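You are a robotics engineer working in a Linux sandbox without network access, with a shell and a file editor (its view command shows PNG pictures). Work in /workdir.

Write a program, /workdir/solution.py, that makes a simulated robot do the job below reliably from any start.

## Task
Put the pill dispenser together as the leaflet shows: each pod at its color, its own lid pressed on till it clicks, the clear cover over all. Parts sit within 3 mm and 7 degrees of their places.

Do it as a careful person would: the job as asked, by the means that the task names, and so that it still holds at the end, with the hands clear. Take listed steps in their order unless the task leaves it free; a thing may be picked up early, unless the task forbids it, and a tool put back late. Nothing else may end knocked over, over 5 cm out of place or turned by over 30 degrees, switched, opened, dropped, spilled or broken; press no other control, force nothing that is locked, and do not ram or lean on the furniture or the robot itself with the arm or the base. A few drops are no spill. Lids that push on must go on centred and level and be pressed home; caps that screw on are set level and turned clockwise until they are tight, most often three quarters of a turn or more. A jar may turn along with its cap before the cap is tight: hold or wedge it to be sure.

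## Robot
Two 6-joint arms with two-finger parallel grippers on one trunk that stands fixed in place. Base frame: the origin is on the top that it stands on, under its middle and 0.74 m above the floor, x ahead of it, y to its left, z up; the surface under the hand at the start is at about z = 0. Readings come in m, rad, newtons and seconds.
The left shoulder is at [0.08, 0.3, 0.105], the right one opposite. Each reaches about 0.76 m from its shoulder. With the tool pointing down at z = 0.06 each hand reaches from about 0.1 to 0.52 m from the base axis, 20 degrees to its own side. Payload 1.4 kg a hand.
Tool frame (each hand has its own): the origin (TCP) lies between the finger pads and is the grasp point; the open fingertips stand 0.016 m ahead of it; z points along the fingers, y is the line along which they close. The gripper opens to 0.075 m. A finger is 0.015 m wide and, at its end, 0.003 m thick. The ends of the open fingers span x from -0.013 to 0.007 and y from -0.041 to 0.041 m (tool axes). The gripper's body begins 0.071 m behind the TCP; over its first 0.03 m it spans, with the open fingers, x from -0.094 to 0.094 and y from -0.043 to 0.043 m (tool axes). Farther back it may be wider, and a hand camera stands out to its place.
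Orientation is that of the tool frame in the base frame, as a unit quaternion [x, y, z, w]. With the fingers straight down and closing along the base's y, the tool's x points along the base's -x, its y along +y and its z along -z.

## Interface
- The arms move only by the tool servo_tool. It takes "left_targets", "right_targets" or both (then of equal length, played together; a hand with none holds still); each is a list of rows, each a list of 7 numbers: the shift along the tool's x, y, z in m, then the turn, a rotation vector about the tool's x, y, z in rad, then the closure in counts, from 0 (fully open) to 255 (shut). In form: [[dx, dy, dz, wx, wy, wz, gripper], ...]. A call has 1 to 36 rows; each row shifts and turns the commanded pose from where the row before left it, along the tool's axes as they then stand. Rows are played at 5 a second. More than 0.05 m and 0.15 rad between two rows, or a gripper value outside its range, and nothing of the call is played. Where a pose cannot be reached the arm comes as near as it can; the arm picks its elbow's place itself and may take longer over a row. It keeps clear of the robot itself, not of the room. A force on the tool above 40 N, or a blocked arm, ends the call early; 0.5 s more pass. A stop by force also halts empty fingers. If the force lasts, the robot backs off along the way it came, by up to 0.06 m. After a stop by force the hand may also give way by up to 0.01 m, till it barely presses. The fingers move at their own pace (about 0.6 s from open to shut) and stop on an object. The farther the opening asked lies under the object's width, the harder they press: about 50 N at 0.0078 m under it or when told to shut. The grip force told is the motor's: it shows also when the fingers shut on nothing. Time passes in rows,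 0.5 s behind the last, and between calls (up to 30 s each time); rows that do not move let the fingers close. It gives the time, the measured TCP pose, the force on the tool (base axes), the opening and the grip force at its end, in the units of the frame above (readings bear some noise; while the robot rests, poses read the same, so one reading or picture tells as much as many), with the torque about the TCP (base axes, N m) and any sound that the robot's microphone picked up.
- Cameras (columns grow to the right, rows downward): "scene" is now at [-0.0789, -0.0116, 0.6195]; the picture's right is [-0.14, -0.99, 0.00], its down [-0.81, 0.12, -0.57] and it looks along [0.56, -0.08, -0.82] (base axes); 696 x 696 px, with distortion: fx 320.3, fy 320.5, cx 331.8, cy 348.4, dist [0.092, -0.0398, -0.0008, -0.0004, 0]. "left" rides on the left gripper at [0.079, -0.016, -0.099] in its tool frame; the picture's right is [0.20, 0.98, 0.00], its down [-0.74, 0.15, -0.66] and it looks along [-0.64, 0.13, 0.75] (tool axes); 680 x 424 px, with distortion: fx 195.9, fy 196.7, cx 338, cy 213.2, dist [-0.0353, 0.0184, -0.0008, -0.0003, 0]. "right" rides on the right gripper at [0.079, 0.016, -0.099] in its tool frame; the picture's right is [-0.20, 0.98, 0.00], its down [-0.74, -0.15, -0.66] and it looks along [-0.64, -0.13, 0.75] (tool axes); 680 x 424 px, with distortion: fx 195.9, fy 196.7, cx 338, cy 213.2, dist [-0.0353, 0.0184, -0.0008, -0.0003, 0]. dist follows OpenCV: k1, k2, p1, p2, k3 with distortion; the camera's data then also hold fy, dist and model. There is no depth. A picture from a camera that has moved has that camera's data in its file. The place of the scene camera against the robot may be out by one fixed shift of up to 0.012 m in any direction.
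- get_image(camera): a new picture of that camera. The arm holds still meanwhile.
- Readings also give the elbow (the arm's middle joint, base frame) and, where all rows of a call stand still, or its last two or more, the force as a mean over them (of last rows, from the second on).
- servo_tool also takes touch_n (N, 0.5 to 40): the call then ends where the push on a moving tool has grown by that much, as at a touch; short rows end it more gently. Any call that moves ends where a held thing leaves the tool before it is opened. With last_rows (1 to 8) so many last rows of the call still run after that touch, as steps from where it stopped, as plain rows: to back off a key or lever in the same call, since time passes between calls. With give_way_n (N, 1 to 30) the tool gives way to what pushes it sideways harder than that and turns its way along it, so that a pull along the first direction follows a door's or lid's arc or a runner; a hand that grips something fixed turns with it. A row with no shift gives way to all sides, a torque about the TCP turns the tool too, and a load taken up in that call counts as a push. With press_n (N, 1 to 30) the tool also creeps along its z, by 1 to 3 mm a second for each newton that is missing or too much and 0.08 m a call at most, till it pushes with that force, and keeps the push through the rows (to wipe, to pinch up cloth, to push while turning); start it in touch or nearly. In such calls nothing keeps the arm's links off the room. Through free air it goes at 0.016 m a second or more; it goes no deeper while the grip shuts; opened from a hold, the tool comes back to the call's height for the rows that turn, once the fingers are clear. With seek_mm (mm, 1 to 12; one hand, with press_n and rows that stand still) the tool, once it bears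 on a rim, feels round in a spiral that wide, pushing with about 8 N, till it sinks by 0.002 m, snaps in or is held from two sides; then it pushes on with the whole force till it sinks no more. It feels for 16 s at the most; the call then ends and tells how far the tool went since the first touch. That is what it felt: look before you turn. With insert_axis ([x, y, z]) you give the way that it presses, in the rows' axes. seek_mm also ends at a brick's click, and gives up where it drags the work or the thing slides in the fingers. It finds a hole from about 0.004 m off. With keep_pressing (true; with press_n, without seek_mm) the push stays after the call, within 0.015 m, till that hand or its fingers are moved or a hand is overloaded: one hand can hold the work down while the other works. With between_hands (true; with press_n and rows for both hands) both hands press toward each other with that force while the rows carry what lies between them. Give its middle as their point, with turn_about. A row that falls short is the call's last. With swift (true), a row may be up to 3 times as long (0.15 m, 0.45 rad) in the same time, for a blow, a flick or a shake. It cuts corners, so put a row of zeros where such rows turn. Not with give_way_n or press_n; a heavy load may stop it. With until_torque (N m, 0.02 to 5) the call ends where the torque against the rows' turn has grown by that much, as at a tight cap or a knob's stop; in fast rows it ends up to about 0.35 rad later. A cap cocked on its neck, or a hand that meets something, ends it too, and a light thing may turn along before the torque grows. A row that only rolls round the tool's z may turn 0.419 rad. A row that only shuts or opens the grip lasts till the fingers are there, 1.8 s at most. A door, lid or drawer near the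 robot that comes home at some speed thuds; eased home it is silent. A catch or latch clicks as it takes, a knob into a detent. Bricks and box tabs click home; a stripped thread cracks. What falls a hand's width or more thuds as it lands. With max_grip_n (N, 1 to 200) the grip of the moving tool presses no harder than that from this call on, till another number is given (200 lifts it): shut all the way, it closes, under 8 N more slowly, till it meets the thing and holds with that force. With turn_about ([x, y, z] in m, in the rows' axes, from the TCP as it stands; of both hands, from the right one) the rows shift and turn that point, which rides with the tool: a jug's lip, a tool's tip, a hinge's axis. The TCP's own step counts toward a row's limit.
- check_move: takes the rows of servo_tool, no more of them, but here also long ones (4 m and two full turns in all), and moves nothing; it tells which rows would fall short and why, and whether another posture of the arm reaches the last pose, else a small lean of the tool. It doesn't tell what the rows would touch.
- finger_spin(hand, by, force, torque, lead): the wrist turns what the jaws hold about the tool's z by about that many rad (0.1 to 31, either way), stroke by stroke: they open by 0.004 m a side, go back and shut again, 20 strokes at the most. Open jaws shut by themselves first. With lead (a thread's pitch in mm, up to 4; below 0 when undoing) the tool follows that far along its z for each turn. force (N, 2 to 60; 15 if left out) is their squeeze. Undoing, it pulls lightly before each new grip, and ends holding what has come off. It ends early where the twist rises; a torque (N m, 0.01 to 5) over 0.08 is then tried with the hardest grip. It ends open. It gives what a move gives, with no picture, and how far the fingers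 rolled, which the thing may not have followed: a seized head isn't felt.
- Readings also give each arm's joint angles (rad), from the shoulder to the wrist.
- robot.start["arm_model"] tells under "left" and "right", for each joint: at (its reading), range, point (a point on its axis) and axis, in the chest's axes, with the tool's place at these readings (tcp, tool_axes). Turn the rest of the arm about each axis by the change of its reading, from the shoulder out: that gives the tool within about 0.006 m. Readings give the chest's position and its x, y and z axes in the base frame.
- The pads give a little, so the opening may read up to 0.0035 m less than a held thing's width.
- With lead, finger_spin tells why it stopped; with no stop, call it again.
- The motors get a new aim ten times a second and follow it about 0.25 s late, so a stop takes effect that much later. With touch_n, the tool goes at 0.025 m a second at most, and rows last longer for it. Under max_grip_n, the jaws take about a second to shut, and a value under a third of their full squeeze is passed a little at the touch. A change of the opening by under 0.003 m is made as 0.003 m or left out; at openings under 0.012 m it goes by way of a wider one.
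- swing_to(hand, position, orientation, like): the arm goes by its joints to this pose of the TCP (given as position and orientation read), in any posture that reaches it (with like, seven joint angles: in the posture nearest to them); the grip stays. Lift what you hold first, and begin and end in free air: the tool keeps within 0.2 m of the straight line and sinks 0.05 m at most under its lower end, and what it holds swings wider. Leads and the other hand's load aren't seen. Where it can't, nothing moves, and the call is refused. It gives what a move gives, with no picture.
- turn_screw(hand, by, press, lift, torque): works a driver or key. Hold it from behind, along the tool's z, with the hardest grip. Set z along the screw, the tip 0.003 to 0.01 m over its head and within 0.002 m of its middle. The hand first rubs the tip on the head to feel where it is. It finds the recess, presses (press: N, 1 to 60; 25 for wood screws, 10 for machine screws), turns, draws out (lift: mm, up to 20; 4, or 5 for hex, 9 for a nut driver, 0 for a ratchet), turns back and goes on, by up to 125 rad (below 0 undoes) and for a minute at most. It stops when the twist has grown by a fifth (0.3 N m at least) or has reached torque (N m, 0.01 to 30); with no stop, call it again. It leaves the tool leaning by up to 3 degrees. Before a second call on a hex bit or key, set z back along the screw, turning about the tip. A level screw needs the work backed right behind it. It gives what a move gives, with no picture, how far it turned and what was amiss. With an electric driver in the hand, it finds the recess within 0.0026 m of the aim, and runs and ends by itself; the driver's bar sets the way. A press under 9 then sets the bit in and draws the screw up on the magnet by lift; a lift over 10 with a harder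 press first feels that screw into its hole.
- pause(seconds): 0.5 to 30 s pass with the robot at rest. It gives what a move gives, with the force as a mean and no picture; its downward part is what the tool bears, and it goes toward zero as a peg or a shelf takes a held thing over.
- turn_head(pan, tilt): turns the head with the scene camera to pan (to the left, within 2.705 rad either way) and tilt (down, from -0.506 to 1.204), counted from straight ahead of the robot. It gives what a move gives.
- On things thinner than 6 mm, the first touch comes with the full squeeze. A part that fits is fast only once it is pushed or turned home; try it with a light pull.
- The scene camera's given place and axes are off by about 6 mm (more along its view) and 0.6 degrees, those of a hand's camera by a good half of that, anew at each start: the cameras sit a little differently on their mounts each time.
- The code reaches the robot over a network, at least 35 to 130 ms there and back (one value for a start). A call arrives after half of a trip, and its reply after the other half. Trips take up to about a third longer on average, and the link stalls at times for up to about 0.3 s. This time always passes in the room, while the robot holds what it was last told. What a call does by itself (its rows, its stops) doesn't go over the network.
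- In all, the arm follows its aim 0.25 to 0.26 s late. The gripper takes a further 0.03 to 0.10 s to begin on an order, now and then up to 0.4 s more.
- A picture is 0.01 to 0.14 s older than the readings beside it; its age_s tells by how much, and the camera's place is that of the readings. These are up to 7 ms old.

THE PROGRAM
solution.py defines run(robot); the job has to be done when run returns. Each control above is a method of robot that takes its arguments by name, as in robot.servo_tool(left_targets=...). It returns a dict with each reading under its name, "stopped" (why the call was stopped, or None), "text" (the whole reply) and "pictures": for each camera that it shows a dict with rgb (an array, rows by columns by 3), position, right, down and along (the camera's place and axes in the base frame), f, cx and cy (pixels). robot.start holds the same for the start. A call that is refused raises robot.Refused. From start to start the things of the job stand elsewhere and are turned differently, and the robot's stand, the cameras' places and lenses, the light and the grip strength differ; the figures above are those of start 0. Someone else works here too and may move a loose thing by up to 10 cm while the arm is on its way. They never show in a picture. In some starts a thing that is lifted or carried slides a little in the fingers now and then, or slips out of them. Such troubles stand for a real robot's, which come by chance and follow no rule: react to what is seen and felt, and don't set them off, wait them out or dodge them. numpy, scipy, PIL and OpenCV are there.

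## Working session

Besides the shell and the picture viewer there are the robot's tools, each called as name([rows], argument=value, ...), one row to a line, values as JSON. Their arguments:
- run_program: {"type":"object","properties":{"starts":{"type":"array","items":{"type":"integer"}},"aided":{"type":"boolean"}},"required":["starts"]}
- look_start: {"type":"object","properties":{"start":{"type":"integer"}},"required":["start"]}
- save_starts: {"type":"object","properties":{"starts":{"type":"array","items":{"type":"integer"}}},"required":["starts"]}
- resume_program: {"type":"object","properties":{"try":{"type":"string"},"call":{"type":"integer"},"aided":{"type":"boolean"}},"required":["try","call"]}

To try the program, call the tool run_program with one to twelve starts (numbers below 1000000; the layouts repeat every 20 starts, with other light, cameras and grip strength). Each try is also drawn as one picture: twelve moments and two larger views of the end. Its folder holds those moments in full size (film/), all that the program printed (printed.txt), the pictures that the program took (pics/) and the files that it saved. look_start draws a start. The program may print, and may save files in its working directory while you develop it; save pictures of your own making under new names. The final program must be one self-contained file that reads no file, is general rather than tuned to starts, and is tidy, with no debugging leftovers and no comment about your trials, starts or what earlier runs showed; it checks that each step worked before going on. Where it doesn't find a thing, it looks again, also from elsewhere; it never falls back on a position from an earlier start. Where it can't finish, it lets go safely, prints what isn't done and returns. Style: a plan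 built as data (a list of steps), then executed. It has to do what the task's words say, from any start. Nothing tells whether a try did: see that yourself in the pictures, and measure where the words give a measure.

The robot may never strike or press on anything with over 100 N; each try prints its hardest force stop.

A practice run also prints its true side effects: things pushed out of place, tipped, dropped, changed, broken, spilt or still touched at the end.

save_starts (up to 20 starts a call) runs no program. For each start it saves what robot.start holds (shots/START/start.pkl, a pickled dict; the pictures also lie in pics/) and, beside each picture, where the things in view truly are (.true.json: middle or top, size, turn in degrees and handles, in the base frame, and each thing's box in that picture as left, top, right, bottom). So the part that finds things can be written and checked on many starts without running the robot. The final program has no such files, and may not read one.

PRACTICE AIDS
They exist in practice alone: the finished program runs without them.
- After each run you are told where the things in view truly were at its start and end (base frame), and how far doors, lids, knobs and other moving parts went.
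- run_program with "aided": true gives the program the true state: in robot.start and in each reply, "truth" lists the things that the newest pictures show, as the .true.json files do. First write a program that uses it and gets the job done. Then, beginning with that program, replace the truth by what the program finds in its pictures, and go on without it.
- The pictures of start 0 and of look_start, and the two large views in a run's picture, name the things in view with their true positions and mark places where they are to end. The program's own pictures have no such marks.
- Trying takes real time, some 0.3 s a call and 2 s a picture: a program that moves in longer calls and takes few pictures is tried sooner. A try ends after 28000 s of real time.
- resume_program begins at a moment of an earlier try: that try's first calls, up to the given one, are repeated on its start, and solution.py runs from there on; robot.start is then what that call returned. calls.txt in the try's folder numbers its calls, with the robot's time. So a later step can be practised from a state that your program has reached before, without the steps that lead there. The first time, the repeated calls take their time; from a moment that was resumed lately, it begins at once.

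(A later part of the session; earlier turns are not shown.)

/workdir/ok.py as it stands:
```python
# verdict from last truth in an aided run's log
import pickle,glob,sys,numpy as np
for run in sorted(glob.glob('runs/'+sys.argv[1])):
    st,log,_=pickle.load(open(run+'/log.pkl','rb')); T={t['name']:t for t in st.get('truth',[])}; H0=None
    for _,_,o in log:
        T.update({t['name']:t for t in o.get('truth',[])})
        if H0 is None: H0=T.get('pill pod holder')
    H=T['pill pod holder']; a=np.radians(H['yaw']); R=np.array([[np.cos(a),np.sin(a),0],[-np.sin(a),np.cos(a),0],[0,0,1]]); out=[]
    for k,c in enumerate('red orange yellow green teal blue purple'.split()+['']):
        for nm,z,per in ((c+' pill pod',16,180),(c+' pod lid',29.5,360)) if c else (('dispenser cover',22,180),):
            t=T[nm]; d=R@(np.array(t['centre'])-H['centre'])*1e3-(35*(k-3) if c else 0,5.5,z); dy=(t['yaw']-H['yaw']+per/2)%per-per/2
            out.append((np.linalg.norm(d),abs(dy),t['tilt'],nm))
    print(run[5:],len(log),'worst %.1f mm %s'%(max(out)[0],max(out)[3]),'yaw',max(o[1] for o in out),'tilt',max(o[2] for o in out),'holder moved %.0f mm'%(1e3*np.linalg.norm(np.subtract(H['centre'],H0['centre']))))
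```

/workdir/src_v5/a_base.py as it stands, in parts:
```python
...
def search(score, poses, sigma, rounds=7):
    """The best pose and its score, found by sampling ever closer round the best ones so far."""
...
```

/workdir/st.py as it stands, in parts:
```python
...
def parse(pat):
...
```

run_program(starts=[71,73,74,75,76,77,78,79], aided=true)

```text
start 71: the program ran to its end; ended at 763 s after 589 calls; force stops 0; side effects: none; picture: runs/027_start71/film.png
truly, at the start (base frame, m): red pill pod middle [0.347, 0.201, 0.014], turned -92.0 degrees; orange pill pod middle [0.199, 0.164, 0.014], turned 90.0 degrees; yellow pill pod middle [0.437, 0.192, 0.014], turned -93.0 degrees; green pill pod middle [0.309, 0.271, 0.014], turned -98.0 degrees; teal pill pod middle [0.407, 0.136, 0.014], turned 57.0 degrees; blue pill pod middle [0.161, 0.246, 0.008], turned -81.0 degrees; purple pill pod middle [0.34, 0.137, 0.014], turned -94.0 degrees; dispenser cover middle [0.416, -0.05, 0.02], turned 93.0 degrees; red pod lid middle [0.206, -0.287, 0.005], turned -99.0 degrees; orange pod lid middle [0.392, -0.241, 0.005], turned -91.0 degrees; yellow pod lid middle [0.302, -0.231, 0.005], turned -102.0 degrees; green pod lid middle [0.353, -0.347, 0.005], turned 147.0 degrees; teal pod lid middle [0.139, -0.223, 0.003], turned -174.0 degrees; blue pod lid middle [0.296, -0.296, 0.005], turned -93.0 degrees; purple pod lid middle [0.244, -0.356, 0.005], turned -101.0 degrees; pill pod board middle [0.321, -0.047, -0.003], turned -96.0 degrees
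truly, at the end (base frame, m): red pill pod middle [0.297, 0.059, 0.026], turned -96.0 degrees; orange pill pod middle [0.294, 0.024, 0.026], turned 84.0 degrees; yellow pill pod middle [0.29, -0.01, 0.026], turned -96.0 degrees; green pill pod middle [0.286, -0.045, 0.026], turned -96.0 degrees; teal pill pod middle [0.282, -0.079, 0.026], turned 84.0 degrees; blue pill pod middle [0.279, -0.114, 0.026], turned -96.0 degrees; purple pill pod middle [0.275, -0.148, 0.026], turned -96.0 degrees; dispenser cover middle [0.287, -0.043, 0.032], turned 84.0 degrees; red pod lid middle [0.297, 0.059, 0.039], turned -96.0 degrees; orange pod lid middle [0.294, 0.024, 0.039], turned -96.0 degrees; yellow pod lid middle [0.29, -0.01, 0.039], turned -96.0 degrees; green pod lid middle [0.286, -0.045, 0.039], turned -96.0 degrees; teal pod lid middle [0.282, -0.079, 0.039], turned -96.0 degrees; blue pod lid middle [0.279, -0.114, 0.039], turned -96.0 degrees; purple pod lid middle [0.275, -0.148, 0.039], turned -96.0 degrees; coral towel middle [0.224, -0.575, 0.015], its own corners [[0.196, -0.459, 0.0], [0.146, -0.562, 0.0], [0.114, -0.678, 0.001], [0.225, -0.481, 0.036]], 29% lying open
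The pill dispenser is assembled.

start 73: the program ran to its end; ended at 763 s after 549 calls; force stops 0; side effects: none; picture: runs/027_start73/film.png
truly, at the start (base frame, m): red pill pod middle [0.316, 0.251, 0.011], turned -8.0 degrees; orange pill pod middle [0.215, 0.175, 0.011], turned -84.0 degrees; yellow pill pod middle [0.362, 0.309, 0.011], turned -154.0 degrees; green pill pod middle [0.235, 0.311, 0.011], turned -81.0 degrees; teal pill pod middle [0.392, 0.209, 0.011], turned -73.0 degrees; blue pill pod middle [0.031, 0.103, 0.005], turned -150.0 degrees; purple pill pod middle [0.304, 0.192, 0.011], turned -77.0 degrees; dispenser cover middle [0.432, 0.008, 0.017], turned 119.0 degrees; red pod lid middle [0.306, -0.242, 0.003], turned -49.0 degrees; orange pod lid middle [0.462, -0.154, 0.003], turned -74.0 degrees; yellow pod lid middle [0.355, -0.186, 0.003], turned -171.0 degrees; green pod lid middle [0.465, -0.232, 0.003], turned -1.0 degrees; teal pod lid middle [0.238, -0.149, 0.003], turned -152.0 degrees; blue pod lid middle [0.386, -0.235, 0.003], turned -76.0 degrees; purple pod lid middle [0.344, -0.334, 0.003], turned -164.0 degrees; coral towel middle [0.399, -0.523, 0.013], its own corners [[0.338, -0.42, -0.003], [0.32, -0.533, -0.003], [0.323, -0.654, -0.002], [0.373, -0.432, 0.034]], 29% lying open
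truly, at the end (base frame, m): red pill pod middle [0.285, 0.106, 0.023], turned -79.0 degrees; orange pill pod middle [0.291, 0.071, 0.023], turned -79.0 degrees; yellow pill pod middle [0.298, 0.037, 0.023], turned 101.0 degrees; green pill pod middle [0.304, 0.004, 0.023], turned -79.0 degrees; teal pill pod middle [0.311, -0.031, 0.023], turned -79.0 degrees; blue pill pod middle [0.318, -0.065, 0.023], turned -79.0 degrees; purple pill pod middle [0.325, -0.099, 0.023], turned -79.0 degrees; dispenser cover middle [0.303, 0.004, 0.029], turned 101.0 degrees; red pod lid middle [0.285, 0.106, 0.037], turned -79.0 degrees; orange pod lid middle [0.291, 0.071, 0.037], turned -78.0 degrees; yellow pod lid middle [0.298, 0.037, 0.037], turned -79.0 degrees; green pod lid middle [0.304, 0.004, 0.037], turned -79.0 degrees; teal pod lid middle [0.311, -0.031, 0.037], turned -79.0 degrees; blue pod lid middle [0.318, -0.065, 0.037], turned -79.0 degrees; purple pod lid middle [0.325, -0.099, 0.037], turned -79.0 degrees; coral towel middle [0.399, -0.523, 0.013], its own corners [[0.338, -0.42, -0.003], [0.32, -0.533, -0.003], [0.323, -0.654, -0.002], [0.373, -0.432, 0.034]], 29% lying open
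cover: stopped in row 10 (left hand): the held thing left the tool; the commanded pose is now the measured one
The pill dispenser is assembled.

start 74: the program ran to its end; ended at 876 s after 623 calls; force stops 0; side effects: none; picture: runs/027_start74/film.png
truly, at the start (base frame, m): red pill pod middle [0.398, 0.195, 0.018], turned 36.0 degrees; orange pill pod middle [0.238, 0.118, 0.018], turned 147.0 degrees; yellow pill pod middle [0.456, 0.135, 0.018], turned -97.0 degrees; green pill pod middle [0.325, 0.229, 0.018], turned 59.0 degrees; teal pill pod middle [0.412, 0.068, 0.018], turned 163.0 degrees; blue pill pod middle [0.206, 0.197, 0.015], turned -134.0 degrees; purple pill pod middle [0.356, 0.085, 0.018], turned -98.0 degrees; dispenser cover middle [0.409, -0.111, 0.024], turned -100.0 degrees; red pod lid middle [0.192, -0.314, 0.009], turned -112.0 degrees; orange pod lid middle [0.383, -0.294, 0.009], turned -95.0 degrees; yellow pod lid middle [0.315, -0.278, 0.009], turned 48.0 degrees; green pod lid middle [0.332, -0.366, 0.009], turned -175.0 degrees; teal pod lid middle [0.171, -0.236, 0.009], turned -127.0 degrees; blue pod lid middle [0.256, -0.35, 0.009], turned -76.0 degrees; purple pod lid middle [0.228, -0.4, 0.009], turned -105.0 degrees; pill dispenser leaflet middle [0.591, -0.15, 0.13], turned -98.0 degrees
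truly, at the end (base frame, m): red pill pod middle [0.308, 0.011, 0.03], turned -99.0 degrees; orange pill pod middle [0.302, -0.023, 0.03], turned 81.0 degrees; yellow pill pod middle [0.297, -0.057, 0.03], turned -100.0 degrees; green pill pod middle [0.291, -0.092, 0.03], turned 80.0 degrees; teal pill pod middle [0.285, -0.126, 0.03], turned 81.0 degrees; blue pill pod middle [0.279, -0.16, 0.03], turned -100.0 degrees; purple pill pod middle [0.273, -0.195, 0.03], turned -100.0 degrees; dispenser cover middle [0.291, -0.09, 0.036], turned -99.0 degrees; red pod lid middle [0.308, 0.011, 0.043], turned -100.0 degrees; orange pod lid middle [0.302, -0.023, 0.043], turned -99.0 degrees; yellow pod lid middle [0.297, -0.057, 0.043], turned -100.0 degrees; green pod lid middle [0.291, -0.092, 0.043], turned -99.0 degrees; teal pod lid middle [0.285, -0.126, 0.043], turned -99.0 degrees; blue pod lid middle [0.279, -0.16, 0.043], turned -100.0 degrees; purple pod lid middle [0.273, -0.195, 0.043], turned -99.0 degrees; coral towel middle [0.194, -0.617, 0.019], its own corners [[0.173, -0.499, 0.004], [0.117, -0.599, 0.004], [0.077, -0.713, 0.005], [0.201, -0.523, 0.04]], 29% lying open
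green lid: it has shifted in the fingers
The pill dispenser is assembled.

start 75: the program ran to its end; ended at 989 s after 825 calls; force stops 0; side effects: none; picture: runs/027_start75/film.png
truly, at the start (base frame, m): red pill pod middle [0.291, 0.162, 0.016], turned -86.0 degrees; orange pill pod middle [0.129, 0.058, 0.013], turned 153.0 degrees; yellow pill pod middle [0.359, 0.21, 0.016], turned 151.0 degrees; green pill pod middle [0.272, 0.268, 0.014], turned 102.0 degrees; teal pill pod middle [0.381, 0.097, 0.016], turned -84.0 degrees; blue pill pod middle [0.065, 0.117, 0.01], turned -141.0 degrees; purple pill pod middle [0.291, 0.097, 0.016], turned -88.0 degrees; dispenser cover middle [0.357, -0.084, 0.022], turned -79.0 degrees; red pod lid middle [0.203, -0.338, 0.007], turned -93.0 degrees; orange pod lid middle [0.347, -0.271, 0.007], turned -12.0 degrees; yellow pod lid middle [0.293, -0.273, 0.007], turned -96.0 degrees; green pod lid middle [0.352, -0.35, 0.007], turned 30.0 degrees; teal pod lid middle [0.121, -0.184, 0.004], turned -121.0 degrees; blue pod lid middle [0.293, -0.338, 0.007], turned -87.0 degrees; purple pod lid middle [0.248, -0.403, 0.007], turned -95.0 degrees; pill dispenser leaflet middle [0.559, -0.118, 0.128], turned -90.0 degrees
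truly, at the end (base frame, m): red pill pod middle [0.256, 0.016, 0.028], turned -90.0 degrees; orange pill pod middle [0.257, -0.018, 0.028], turned 90.0 degrees; yellow pill pod middle [0.257, -0.054, 0.028], turned 90.0 degrees; green pill pod middle [0.257, -0.088, 0.028], turned 90.0 degrees; teal pill pod middle [0.256, -0.123, 0.028], turned -90.0 degrees; blue pill pod middle [0.257, -0.157, 0.028], turned -91.0 degrees; purple pill pod middle [0.257, -0.192, 0.028], turned -90.0 degrees; dispenser cover middle [0.257, -0.089, 0.034], turned -90.0 degrees; red pod lid middle [0.256, 0.016, 0.041], turned -89.0 degrees; orange pod lid middle [0.257, -0.018, 0.041], turned -90.0 degrees; yellow pod lid middle [0.257, -0.054, 0.041], turned -90.0 degrees; green pod lid middle [0.257, -0.088, 0.041], turned -90.0 degrees; teal pod lid middle [0.256, -0.123, 0.041], turned -89.0 degrees; blue pod lid middle [0.257, -0.157, 0.041], turned -91.0 degrees; purple pod lid middle [0.257, -0.192, 0.041], turned -90.0 degrees; coral towel middle [0.252, -0.623, 0.017], its own corners [[0.211, -0.51, 0.002], [0.173, -0.618, 0.002], [0.153, -0.737, 0.003], [0.243, -0.529, 0.038]], 29% lying open
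teal pod: it has slipped from the fingers
red lid: stopped in row 5 (right hand): the held thing left the tool; the commanded pose is now the measured one
The pill dispenser is assembled.

start 76: the program ran to its end; ended at 862 s after 652 calls; force stops 0; side effects: none; picture: runs/027_start76/film.png
truly, at the start (base frame, m): red pill pod middle [0.293, 0.102, 0.011], turned 126.0 degrees; orange pill pod middle [0.227, 0.016, 0.011], turned -79.0 degrees; yellow pill pod middle [0.355, 0.163, 0.011], turned -18.0 degrees; green pill pod middle [0.227, 0.21, 0.009], turned -38.0 degrees; teal pill pod middle [0.415, 0.073, 0.011], turned -71.0 degrees; blue pill pod middle [0.192, 0.122, 0.011], turned 16.0 degrees; purple pill pod middle [0.328, 0.052, 0.011], turned -75.0 degrees; dispenser cover middle [0.43, -0.089, 0.017], turned -71.0 degrees; red pod lid middle [0.338, -0.392, 0.002], turned -80.0 degrees; orange pod lid middle [0.519, -0.265, 0.002], turned -39.0 degrees; yellow pod lid middle [0.396, -0.328, 0.002], turned 91.0 degrees; green pod lid middle [0.513, -0.351, 0.002], turned -75.0 degrees; teal pod lid middle [0.261, -0.266, 0.002], turned -76.0 degrees; blue pod lid middle [0.426, -0.371, 0.002], turned -74.0 degrees; purple pod lid middle [0.397, -0.445, 0.002], turned -82.0 degrees; pill pod holder middle [0.33, -0.137, 0.007], turned -77.0 degrees
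truly, at the end (base frame, m): red pill pod middle [0.311, -0.034, 0.023], turned 103.0 degrees; orange pill pod middle [0.319, -0.068, 0.023], turned -77.0 degrees; yellow pill pod middle [0.326, -0.101, 0.023], turned -77.0 degrees; green pill pod middle [0.335, -0.135, 0.023], turned -77.0 degrees; teal pill pod middle [0.342, -0.169, 0.023], turned -77.0 degrees; blue pill pod middle [0.35, -0.203, 0.023], turned 103.0 degrees; purple pill pod middle [0.358, -0.237, 0.023], turned -77.0 degrees; dispenser cover middle [0.334, -0.137, 0.029], turned -77.0 degrees; red pod lid middle [0.311, -0.034, 0.036], turned -77.0 degrees; orange pod lid middle [0.319, -0.068, 0.036], turned -77.0 degrees; yellow pod lid middle [0.326, -0.101, 0.036], turned -77.0 degrees; green pod lid middle [0.335, -0.135, 0.036], turned -77.0 degrees; teal pod lid middle [0.342, -0.169, 0.036], turned -77.0 degrees; blue pod lid middle [0.35, -0.203, 0.036], turned -77.0 degrees; purple pod lid middle [0.358, -0.237, 0.036], turned -77.0 degrees; pill pod holder middle [0.329, -0.137, 0.007], turned -77.0 degrees
purple pod: stopped in row 5 (right hand): the held thing left the tool; the commanded pose is now the measured one
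The pill dispenser is assembled.

start 77: the program ran to its end; ended at 781 s after 545 calls; force stops 0; side effects: none; picture: runs/027_start77/film.png
truly, at the start (base frame, m): red pill pod middle [0.356, 0.247, 0.018], turned 138.0 degrees; orange pill pod middle [0.203, 0.105, 0.018], turned -124.0 degrees; yellow pill pod middle [0.419, 0.298, 0.018], turned 54.0 degrees; green pill pod middle [0.266, 0.281, 0.018], turned -79.0 degrees; teal pill pod middle [0.427, 0.184, 0.018], turned -71.0 degrees; blue pill pod middle [0.175, 0.187, 0.017], turned -98.0 degrees; purple pill pod middle [0.339, 0.164, 0.018], turned -75.0 degrees; dispenser cover middle [0.464, 0.003, 0.024], turned -77.0 degrees; red pod lid middle [0.369, -0.285, 0.009], turned 149.0 degrees; orange pod lid middle [0.51, -0.176, 0.009], turned -72.0 degrees; yellow pod lid middle [0.444, -0.178, 0.009], turned -176.0 degrees; green pod lid middle [0.541, -0.236, 0.009], turned 180.0 degrees; teal pod lid middle [0.261, -0.216, 0.008], turned -121.0 degrees; blue pod lid middle [0.464, -0.25, 0.009], turned -6.0 degrees; purple pod lid middle [0.408, -0.333, 0.009], turned -82.0 degrees; coral towel middle [0.46, -0.547, 0.02], its own corners [[0.396, -0.446, 0.004], [0.382, -0.559, 0.004], [0.389, -0.68, 0.005], [0.431, -0.457, 0.04]], 29% lying open
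truly, at the end (base frame, m): red pill pod middle [0.323, 0.078, 0.03], turned 103.0 degrees; orange pill pod middle [0.331, 0.043, 0.03], turned -77.0 degrees; yellow pill pod middle [0.339, 0.009, 0.03], turned -77.0 degrees; green pill pod middle [0.347, -0.024, 0.03], turned -77.0 degrees; teal pill pod middle [0.354, -0.058, 0.03], turned -77.0 degrees; blue pill pod middle [0.362, -0.091, 0.03], turned -77.0 degrees; purple pill pod middle [0.37, -0.125, 0.03], turned -77.0 degrees; dispenser cover middle [0.348, -0.025, 0.036], turned -77.0 degrees; red pod lid middle [0.323, 0.078, 0.044], turned -77.0 degrees; orange pod lid middle [0.331, 0.043, 0.044], turned -77.0 degrees; yellow pod lid middle [0.339, 0.009, 0.044], turned -77.0 degrees; green pod lid middle [0.347, -0.024, 0.044], turned -77.0 degrees; teal pod lid middle [0.354, -0.058, 0.044], turned -77.0 degrees; blue pod lid middle [0.362, -0.091, 0.044], turned -77.0 degrees; purple pod lid middle [0.37, -0.125, 0.044], turned -78.0 degrees; coral towel middle [0.46, -0.547, 0.02], its own corners [[0.396, -0.446, 0.004], [0.382, -0.559, 0.004], [0.389, -0.68, 0.005], [0.431, -0.457, 0.04]], 29% lying open
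The pill dispenser is assembled.

start 78: the program ran to its end; ended at 814 s after 589 calls; force stops 0; side effects: none; picture: runs/027_start78/film.png
truly, at the start (base frame, m): red pill pod middle [0.334, 0.206, 0.02], turned -82.0 degrees; orange pill pod middle [0.202, 0.134, 0.02], turned 174.0 degrees; yellow pill pod middle [0.442, 0.22, 0.02], turned 137.0 degrees; green pill pod middle [0.3, 0.291, 0.02], turned 89.0 degrees; teal pill pod middle [0.428, 0.148, 0.02], turned -80.0 degrees; blue pill pod middle [0.239, 0.231, 0.02], turned -176.0 degrees; purple pill pod middle [0.339, 0.141, 0.02], turned -84.0 degrees; dispenser cover middle [0.453, -0.024, 0.026], turned -84.0 degrees; red pod lid middle [0.282, -0.3, 0.011], turned -89.0 degrees; orange pod lid middle [0.457, -0.221, 0.011], turned -81.0 degrees; yellow pod lid middle [0.377, -0.237, 0.011], turned 36.0 degrees; green pod lid middle [0.468, -0.317, 0.011], turned -21.0 degrees; teal pod lid middle [0.223, -0.183, 0.011], turned -53.0 degrees; blue pod lid middle [0.399, -0.319, 0.011], turned 164.0 degrees; purple pod lid middle [0.355, -0.382, 0.011], turned -77.0 degrees; pill pod board middle [0.353, -0.044, 0.003], turned -86.0 degrees
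truly, at the end (base frame, m): red pill pod middle [0.31, 0.057, 0.032], turned -85.0 degrees; orange pill pod middle [0.312, 0.022, 0.032], turned 95.0 degrees; yellow pill pod middle [0.316, -0.011, 0.032], turned 95.0 degrees; green pill pod middle [0.318, -0.046, 0.032], turned 94.0 degrees; teal pill pod middle [0.32, -0.082, 0.032], turned -86.0 degrees; blue pill pod middle [0.323, -0.116, 0.032], turned 94.0 degrees; purple pill pod middle [0.326, -0.151, 0.032], turned -85.0 degrees; dispenser cover middle [0.318, -0.045, 0.038], turned -85.0 degrees; red pod lid middle [0.31, 0.057, 0.046], turned -85.0 degrees; orange pod lid middle [0.312, 0.022, 0.046], turned -85.0 degrees; yellow pod lid middle [0.316, -0.011, 0.046], turned -85.0 degrees; green pod lid middle [0.318, -0.046, 0.046], turned -86.0 degrees; teal pod lid middle [0.32, -0.082, 0.046], turned -85.0 degrees; blue pod lid middle [0.323, -0.116, 0.046], turned -86.0 degrees; purple pod lid middle [0.326, -0.151, 0.046], turned -85.0 degrees; coral towel middle [0.352, -0.58, 0.022], its own corners [[0.303, -0.471, 0.006], [0.272, -0.581, 0.006], [0.261, -0.701, 0.007], [0.336, -0.487, 0.042]], 29% lying open
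The pill dispenser is assembled.

start 79: the program ran to its end; ended at 866 s after 604 calls; force stops 1, the hardest at 40 N; side effects: none; picture: runs/027_start79/film.png
truly, at the start (base frame, m): red pill pod middle [0.283, 0.252, 0.016], turned -78.0 degrees; orange pill pod middle [0.168, 0.104, 0.016], turned 32.0 degrees; yellow pill pod middle [0.375, 0.254, 0.016], turned 20.0 degrees; green pill pod middle [0.23, 0.31, 0.016], turned -84.0 degrees; teal pill pod middle [0.382, 0.201, 0.016], turned -76.0 degrees; blue pill pod middle [0.167, 0.266, 0.016], turned 156.0 degrees; purple pill pod middle [0.311, 0.174, 0.016], turned 59.0 degrees; dispenser cover middle [0.403, 0.017, 0.022], turned -82.0 degrees; red pod lid middle [0.263, -0.289, 0.007], turned 3.0 degrees; orange pod lid middle [0.434, -0.166, 0.007], turned -77.0 degrees; yellow pod lid middle [0.324, -0.172, 0.007], turned -17.0 degrees; green pod lid middle [0.452, -0.278, 0.007], turned -166.0 degrees; teal pod lid middle [0.178, -0.192, 0.005], turned -150.0 degrees; blue pod lid middle [0.381, -0.24, 0.007], turned 136.0 degrees; purple pod lid middle [0.319, -0.314, 0.007], turned -87.0 degrees; pill dispenser leaflet middle [0.574, 0.121, 0.129], turned -80.0 degrees
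truly, at the end (base frame, m): red pill pod middle [0.269, 0.104, 0.028], turned -82.0 degrees; orange pill pod middle [0.274, 0.069, 0.028], turned 98.0 degrees; yellow pill pod middle [0.279, 0.035, 0.028], turned -82.0 degrees; green pill pod middle [0.284, 0.0, 0.028], turned -82.0 degrees; teal pill pod middle [0.29, -0.034, 0.028], turned -82.0 degrees; blue pill pod middle [0.294, -0.069, 0.028], turned -82.0 degrees; purple pill pod middle [0.3, -0.103, 0.028], turned 98.0 degrees; dispenser cover middle [0.284, 0.0, 0.034], turned -82.0 degrees; red pod lid middle [0.269, 0.104, 0.042], turned -82.0 degrees; orange pod lid middle [0.274, 0.069, 0.042], turned -82.0 degrees; yellow pod lid middle [0.279, 0.035, 0.042], turned -82.0 degrees; green pod lid middle [0.284, 0.0, 0.042], turned -82.0 degrees; teal pod lid middle [0.29, -0.034, 0.042], turned -82.0 degrees; blue pod lid middle [0.294, -0.069, 0.042], turned -82.0 degrees; purple pod lid middle [0.3, -0.103, 0.042], turned -82.0 degrees; coral towel middle [0.353, -0.531, 0.018], its own corners [[0.297, -0.425, 0.002], [0.274, -0.537, 0.002], [0.271, -0.658, 0.003], [0.331, -0.439, 0.038]], 29% lying open
The pill dispenser is assembled.
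```

```bash
cd /workdir; python3 st.py '027*' | head -20; python3 ok.py '027*'; python3 - <<'E'
import re,glob,numpy as np
V=[]
for f in sorted(glob.glob('runs/027*/notes.txt')):
    for l in open(f):
        w=l.split()
        if len(w)>4 and w[1]=='seated?' and w[3]=='pod':
            v=[float(x) for x in re.search('<(.*?)>',l)[1].split()]; V.append([float(w[4]),*v,np.hypot(v[3],v[4])])
V=np.array(V); np.set_printoptions(suppress=True); print(len(V)); print(np.percentile(V,[0,5,50,95,100],axis=0).round(2))
E
```

```text
pod left 43 looks 5.4 landings [(0, 1), (1, 37), (2, 2), (3, 1), (5, 1), (6, 1)]
pod right 15 looks 5.1 landings [(1, 11), (2, 2), (4, 2)]
lid left 8 looks 4.0 landings [(1, 6), (2, 2)]
lid right 48 looks 3.7 landings [(1, 39), (2, 8), (4, 1)]
cover left 3 looks 5.0 landings [(1, 3)]
cover right 5 looks 4.0 landings [(1, 5)]
027_start73 #482 TROUBLE cover stopped in row 10 (left hand): the held thing left the tool; the commanded pose is now the measured one
027_start74 #362 TROUBLE green lid it has shifted in the fingers
027_start75 #194 TROUBLE teal pod it has slipped from the fingers
027_start75 #352 TROUBLE red lid stopped in row 5 (right hand): the held thing left the tool; the commanded pose is now the measured one
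027_start76 #229 TROUBLE purple pod stopped in row 5 (right hand): the held thing left the tool; the commanded pose is now the measured one
027_start71 589 worst 2.1 mm orange pod lid yaw 0.0 tilt 0 holder moved 0 mm
027_start73 549 worst 1.8 mm orange pod lid yaw 1.0 tilt 0 holder moved 0 mm
027_start74 623 worst 1.7 mm red pod lid yaw 1.0 tilt 0 holder moved 0 mm
027_start75 825 worst 1.2 mm yellow pod lid yaw 1.0 tilt 0 holder moved 1 mm
027_start76 652 worst 1.3 mm dispenser cover yaw 0.0 tilt 0 holder moved 1 mm
027_start77 545 worst 1.6 mm orange pod lid yaw 1.0 tilt 0 holder moved 0 mm
027_start78 589 worst 1.7 mm dispenser cover yaw 1.0 tilt 0 holder moved 0 mm
027_start79 604 worst 1.4 mm orange pod lid yaw 0.0 tilt 0 holder moved 1 mm
120
[[  0.62  -4.8   -3.2  -10.8   -6.5   -7.2   -1.2    0.14]
 [  0.84  -2.5   -0.5   -4.81  -1.3   -1.2   -1.     0.36]
 [  0.97  -0.6    0.4   -1.65  -0.3    0.7   -0.2    1.12]
 [  1.     1.11   2.11   0.9    0.9    2.     0.7    2.74]
 [  1.     4.9    4.5    1.6    1.9    3.2    2.8    7.24]]
```

```bash
cd /workdir && python3 - <<'E'
from st import *
for d in parse('027*'):
    if d['land']>=4: print(d['run'],d['n'],d['name'],d['side'],d['pitch'],d['looks'],d['land'])
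E
```

```text
027_start71 200 purple pod left 0.32 18 5
027_start71 440 teal lid right 0.0 10 4
027_start73 148 blue pod right 0.0 11 4
027_start75 249 blue pod right 0.0 8 4
027_start78 188 purple pod left 0.32 21 6
```

```bash
cd /workdir && sh() { awk -v a=$2 -v b=$3 '{n=substr($1,2)+0} n>=a && n<=b' runs/027_start$1/notes.txt | grep -v ' holder ' | cut -c1-110; }; sh 78 188 262; echo; sh 73 148 196; echo; sh 75 249 290
```

```text
#188 plan purple pod left 0.32 0.042 0.061 0.32 direct
#190 sight purple pod 0.818 <338.7 143.2 0.5 0.0 0.0 97.3> 
#192 sight purple pod 0.78 <337.9 142.9 1.0 0.0 0.0 97.1> 
#193 at grasp <1.1 -0.1 -1.3 -0.2 0.5 -0.5> [0.0 0.4 2.6]
#194 gripped 41.3 <-0.6 0.0 -0.6 0.0 0.5 -0.0>
#195 held 0.756 <-2.6 -0.8 0.0 -0.0 0.0 0.0> T[340, 141, 20] -84.0 0
#198 miss <-1.3 -6.1 30.1 -0.0 -0.1 -1.3> T[319, -147, 63] -87.0 0
#200 miss <2.4 4.7 39.2 0.8 -1.5 -0.3> T[329, -150, 72] -86.0 1
#203 miss <-3.2 -0.1 33.5 0.1 -0.4 -0.3> T[324, -145, 67] -86.0 0
#205 miss <3.7 1.9 39.4 0.8 -1.7 -0.4> T[327, -151, 72] -86.0 1
#208 miss <-2.9 -1.7 32.7 0.1 -0.0 -0.3> T[323, -145, 66] -86.0 0
#210 miss <2.6 1.1 40.7 0.8 -1.6 -0.2> T[326, -150, 74] -86.0 1
#213 miss <-3.0 -1.6 33.5 0.1 -0.1 -0.2> T[323, -145, 67] -86.0 0
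#215 miss <-2.3 -0.8 35.8 0.3 -0.5 -0.2> T[324, -145, 69] -86.0 0
#217 miss <-1.0 0.9 11.9 0.2 -0.4 0.1> T[325, -147, 45] -86.0 0
#219 miss <0.5 0.1 12.0 0.3 -0.4 -0.0> T[325, -148, 45] -86.0 0
#220 press 2 [-2.2 -1.2 4.9] [4.4 -3.8 10.3] 
#224 miss <1.4 0.6 10.5 0.2 -0.2 0.0> T[325, -149, 44] -86.0 0
#226 miss <-0.6 0.4 12.7 0.2 -0.2 0.1> T[325, -147, 46] -86.0 0
#227 press 2 [-2.3 -0.8 5.0] [2.3 -4.9 10.0] 
#231 miss <0.3 1.4 13.2 0.1 -0.2 0.1> T[326, -148, 46] -86.0 0
#233 miss <0.9 0.6 12.4 0.2 -0.2 0.0> T[325, -149, 46] -86.0 0
#234 press 2 [-1.7 -0.2 4.7] [2.5 -4.6 10.0] 
#238 miss <1.6 0.1 12.3 0.2 -0.3 -0.0> T[325, -149, 46] -86.0 0
#240 miss <-0.0 0.7 14.1 0.3 -0.4 0.1> T[325, -148, 47] -86.0 0
#242 miss <-2.4 0.2 11.2 0.1 -0.1 0.2> T[325, -145, 44] -86.0 0
#243 press 2 [-2.6 0.3 4.7] [1.8 -2.0 7.8] 
#247 miss <-2.3 0.3 12.3 0.2 -0.1 0.2> T[325, -146, 46] -86.0 0
#249 miss <-0.5 1.9 11.3 0.1 -0.1 0.2> T[327, -147, 45] -86.0 0
#250 press 2 [-1.0 2.0 4.9] [3.5 -4.5 9.0] 
#254 miss <0.9 0.9 12.2 0.1 -0.1 0.1> T[326, -149, 46] -86.0 1
#256 miss <1.9 -0.0 13.1 0.1 -0.1 -0.1> T[325, -150, 46] -86.0 1
#257 press 2 [1.6 0.4 -1.2] [5.4 -8.4 3.0] 
#258 press 8 [1.6 0.2 -2.4] [3.1 -5.6 7.5] 
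#259 press 14 [1.7 0.0 -3.6] [2.0 -2.6 13.1] 

#148 plan blue pod right 0 0.042 0.061 0.684 direct
#150 sight blue pod 0.727 <21.9 101.8 -5.5 0.0 0.0 30.8> 
#152 sight blue pod 0.781 <23.3 102.7 -5.3 0.0 0.0 30.3> 
#153 at grasp <0.4 -1.1 -0.8 0.1 0.3 -0.6> [0.5 -2.4 1.1]
#154 gripped 41.2 <0.7 0.0 -0.8 0.0 -0.3 -0.0>
#155 held 0.936 <-0.4 0.3 -0.0 0.0 -0.0 -0.2> T[31, 102, 5] -150.0 0
#158 miss <2.9 -2.0 35.6 -0.2 -0.1 -0.6> T[317, -69, 60] -79.0 0
#160 miss <-0.4 1.3 35.7 0.0 0.2 -0.2> T[319, -65, 60] -79.0 0
#162 miss <0.1 1.2 12.7 -0.1 0.3 -0.3> T[319, -66, 38] -79.0 0
#164 miss <0.3 0.6 12.8 -0.1 0.2 -0.2> T[319, -66, 38] -79.0 0
#165 press 2 [2.6 -0.6 4.4] [0.9 4.1 18.6] 
#169 miss <0.5 1.4 13.4 0.2 -0.3 0.1> T[319, -66, 39] -79.0 1
#171 miss <0.3 0.7 12.2 0.2 -0.3 0.2> T[319, -66, 37] -79.0 1
#172 press 2 [2.0 0.2 4.4] [0.5 4.5 20.0] 
#176 miss <-1.1 0.5 12.2 0.3 -0.3 0.4> T[318, -65, 37] -78.0 1
#178 miss <0.5 0.1 12.1 0.2 -0.3 0.2> T[318, -67, 37] -79.0 1
#179 press 2 [2.0 -0.5 4.4] [2.2 3.9 18.6] 
#183 miss <-1.0 1.6 13.2 0.3 -0.3 0.2> T[319, -65, 38] -79.0 1
#185 miss <-0.3 -1.4 10.8 0.0 -0.4 0.4> T[317, -66, 36] -78.0 1
#187 miss <-1.3 1.0 12.9 0.2 -0.2 0.3> T[319, -65, 38] -79.0 1
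#188 press 2 [-1.7 -0.1 -1.9] [-0.7 -1.0 2.3] 
#189 press 8 [-0.8 -0.0 -3.2] [1.8 3.0 16.7] 
#193 seated? blue pod 0.876 <-1.4 0.5 -1.7 -0.5 1.1 0.8> T[318, -65, 23] -78.0 0
#196 plan purple pod left 0.16 0.042 0.061 0.16 direct

#249 plan blue pod right 0 0.042 0.061 0.983 direct
#251 sight blue pod 0.777 <52.7 116.2 0.6 0.0 0.0 41.9> 
#253 sight blue pod 0.741 <51.9 116.8 1.0 0.0 0.0 41.3> 
#254 at grasp <-0.1 0.6 -3.9 0.2 -0.2 -0.6> [0.3 -0.7 2.6]
#255 gripped 41.3 <-0.8 0.0 -4.0 0.0 0.3 -0.0>
#256 held 0.779 <-1.2 -0.3 -0.1 0.0 0.0 0.2> T[65, 116, 10] -141.0 0
#259 miss <1.3 0.3 36.0 0.2 -0.5 -0.6> T[257, -160, 65] -90.0 1
#261 miss <1.4 1.3 34.9 0.4 -0.3 -0.2> T[258, -160, 64] -90.0 1
#263 miss <0.4 -0.2 34.5 0.4 -0.3 0.1> T[256, -159, 64] -90.0 1
#265 miss <0.7 -0.3 12.7 0.3 -0.4 0.1> T[256, -160, 42] -90.0 1
#266 press 2 [3.4 -2.5 3.9] [-0.2 3.8 23.0] 
#270 miss <0.1 1.0 13.1 0.2 -0.3 -0.3> T[257, -159, 43] -90.0 1
#271 press 2 [2.1 -0.7 4.4] [0.3 4.3 22.2] 
#275 miss <-2.4 1.4 12.9 0.3 -0.4 0.2> T[258, -157, 42] -89.0 1
#277 miss <1.5 -0.3 13.6 0.2 -0.6 -0.1> T[256, -160, 43] -90.0 1
#278 press 2 [3.7 -2.5 4.0] [2.2 2.6 23.0] 
#282 miss <-0.5 0.2 12.4 0.5 -0.2 -0.1> T[256, -158, 42] -90.0 1
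#283 press 2 [-1.4 0.7 -1.1] [-0.2 0.0 2.0] 
#284 press 8 [-0.5 -0.3 -2.9] [1.0 1.4 23.3] 
#288 seated? blue pod 0.957 <-1.2 0.3 -1.5 -0.2 0.9 0.1> T[257, -158, 28] -90.0 0
#290 plan purple pod right 0.08 0.042 0.061 0.123 direct
```

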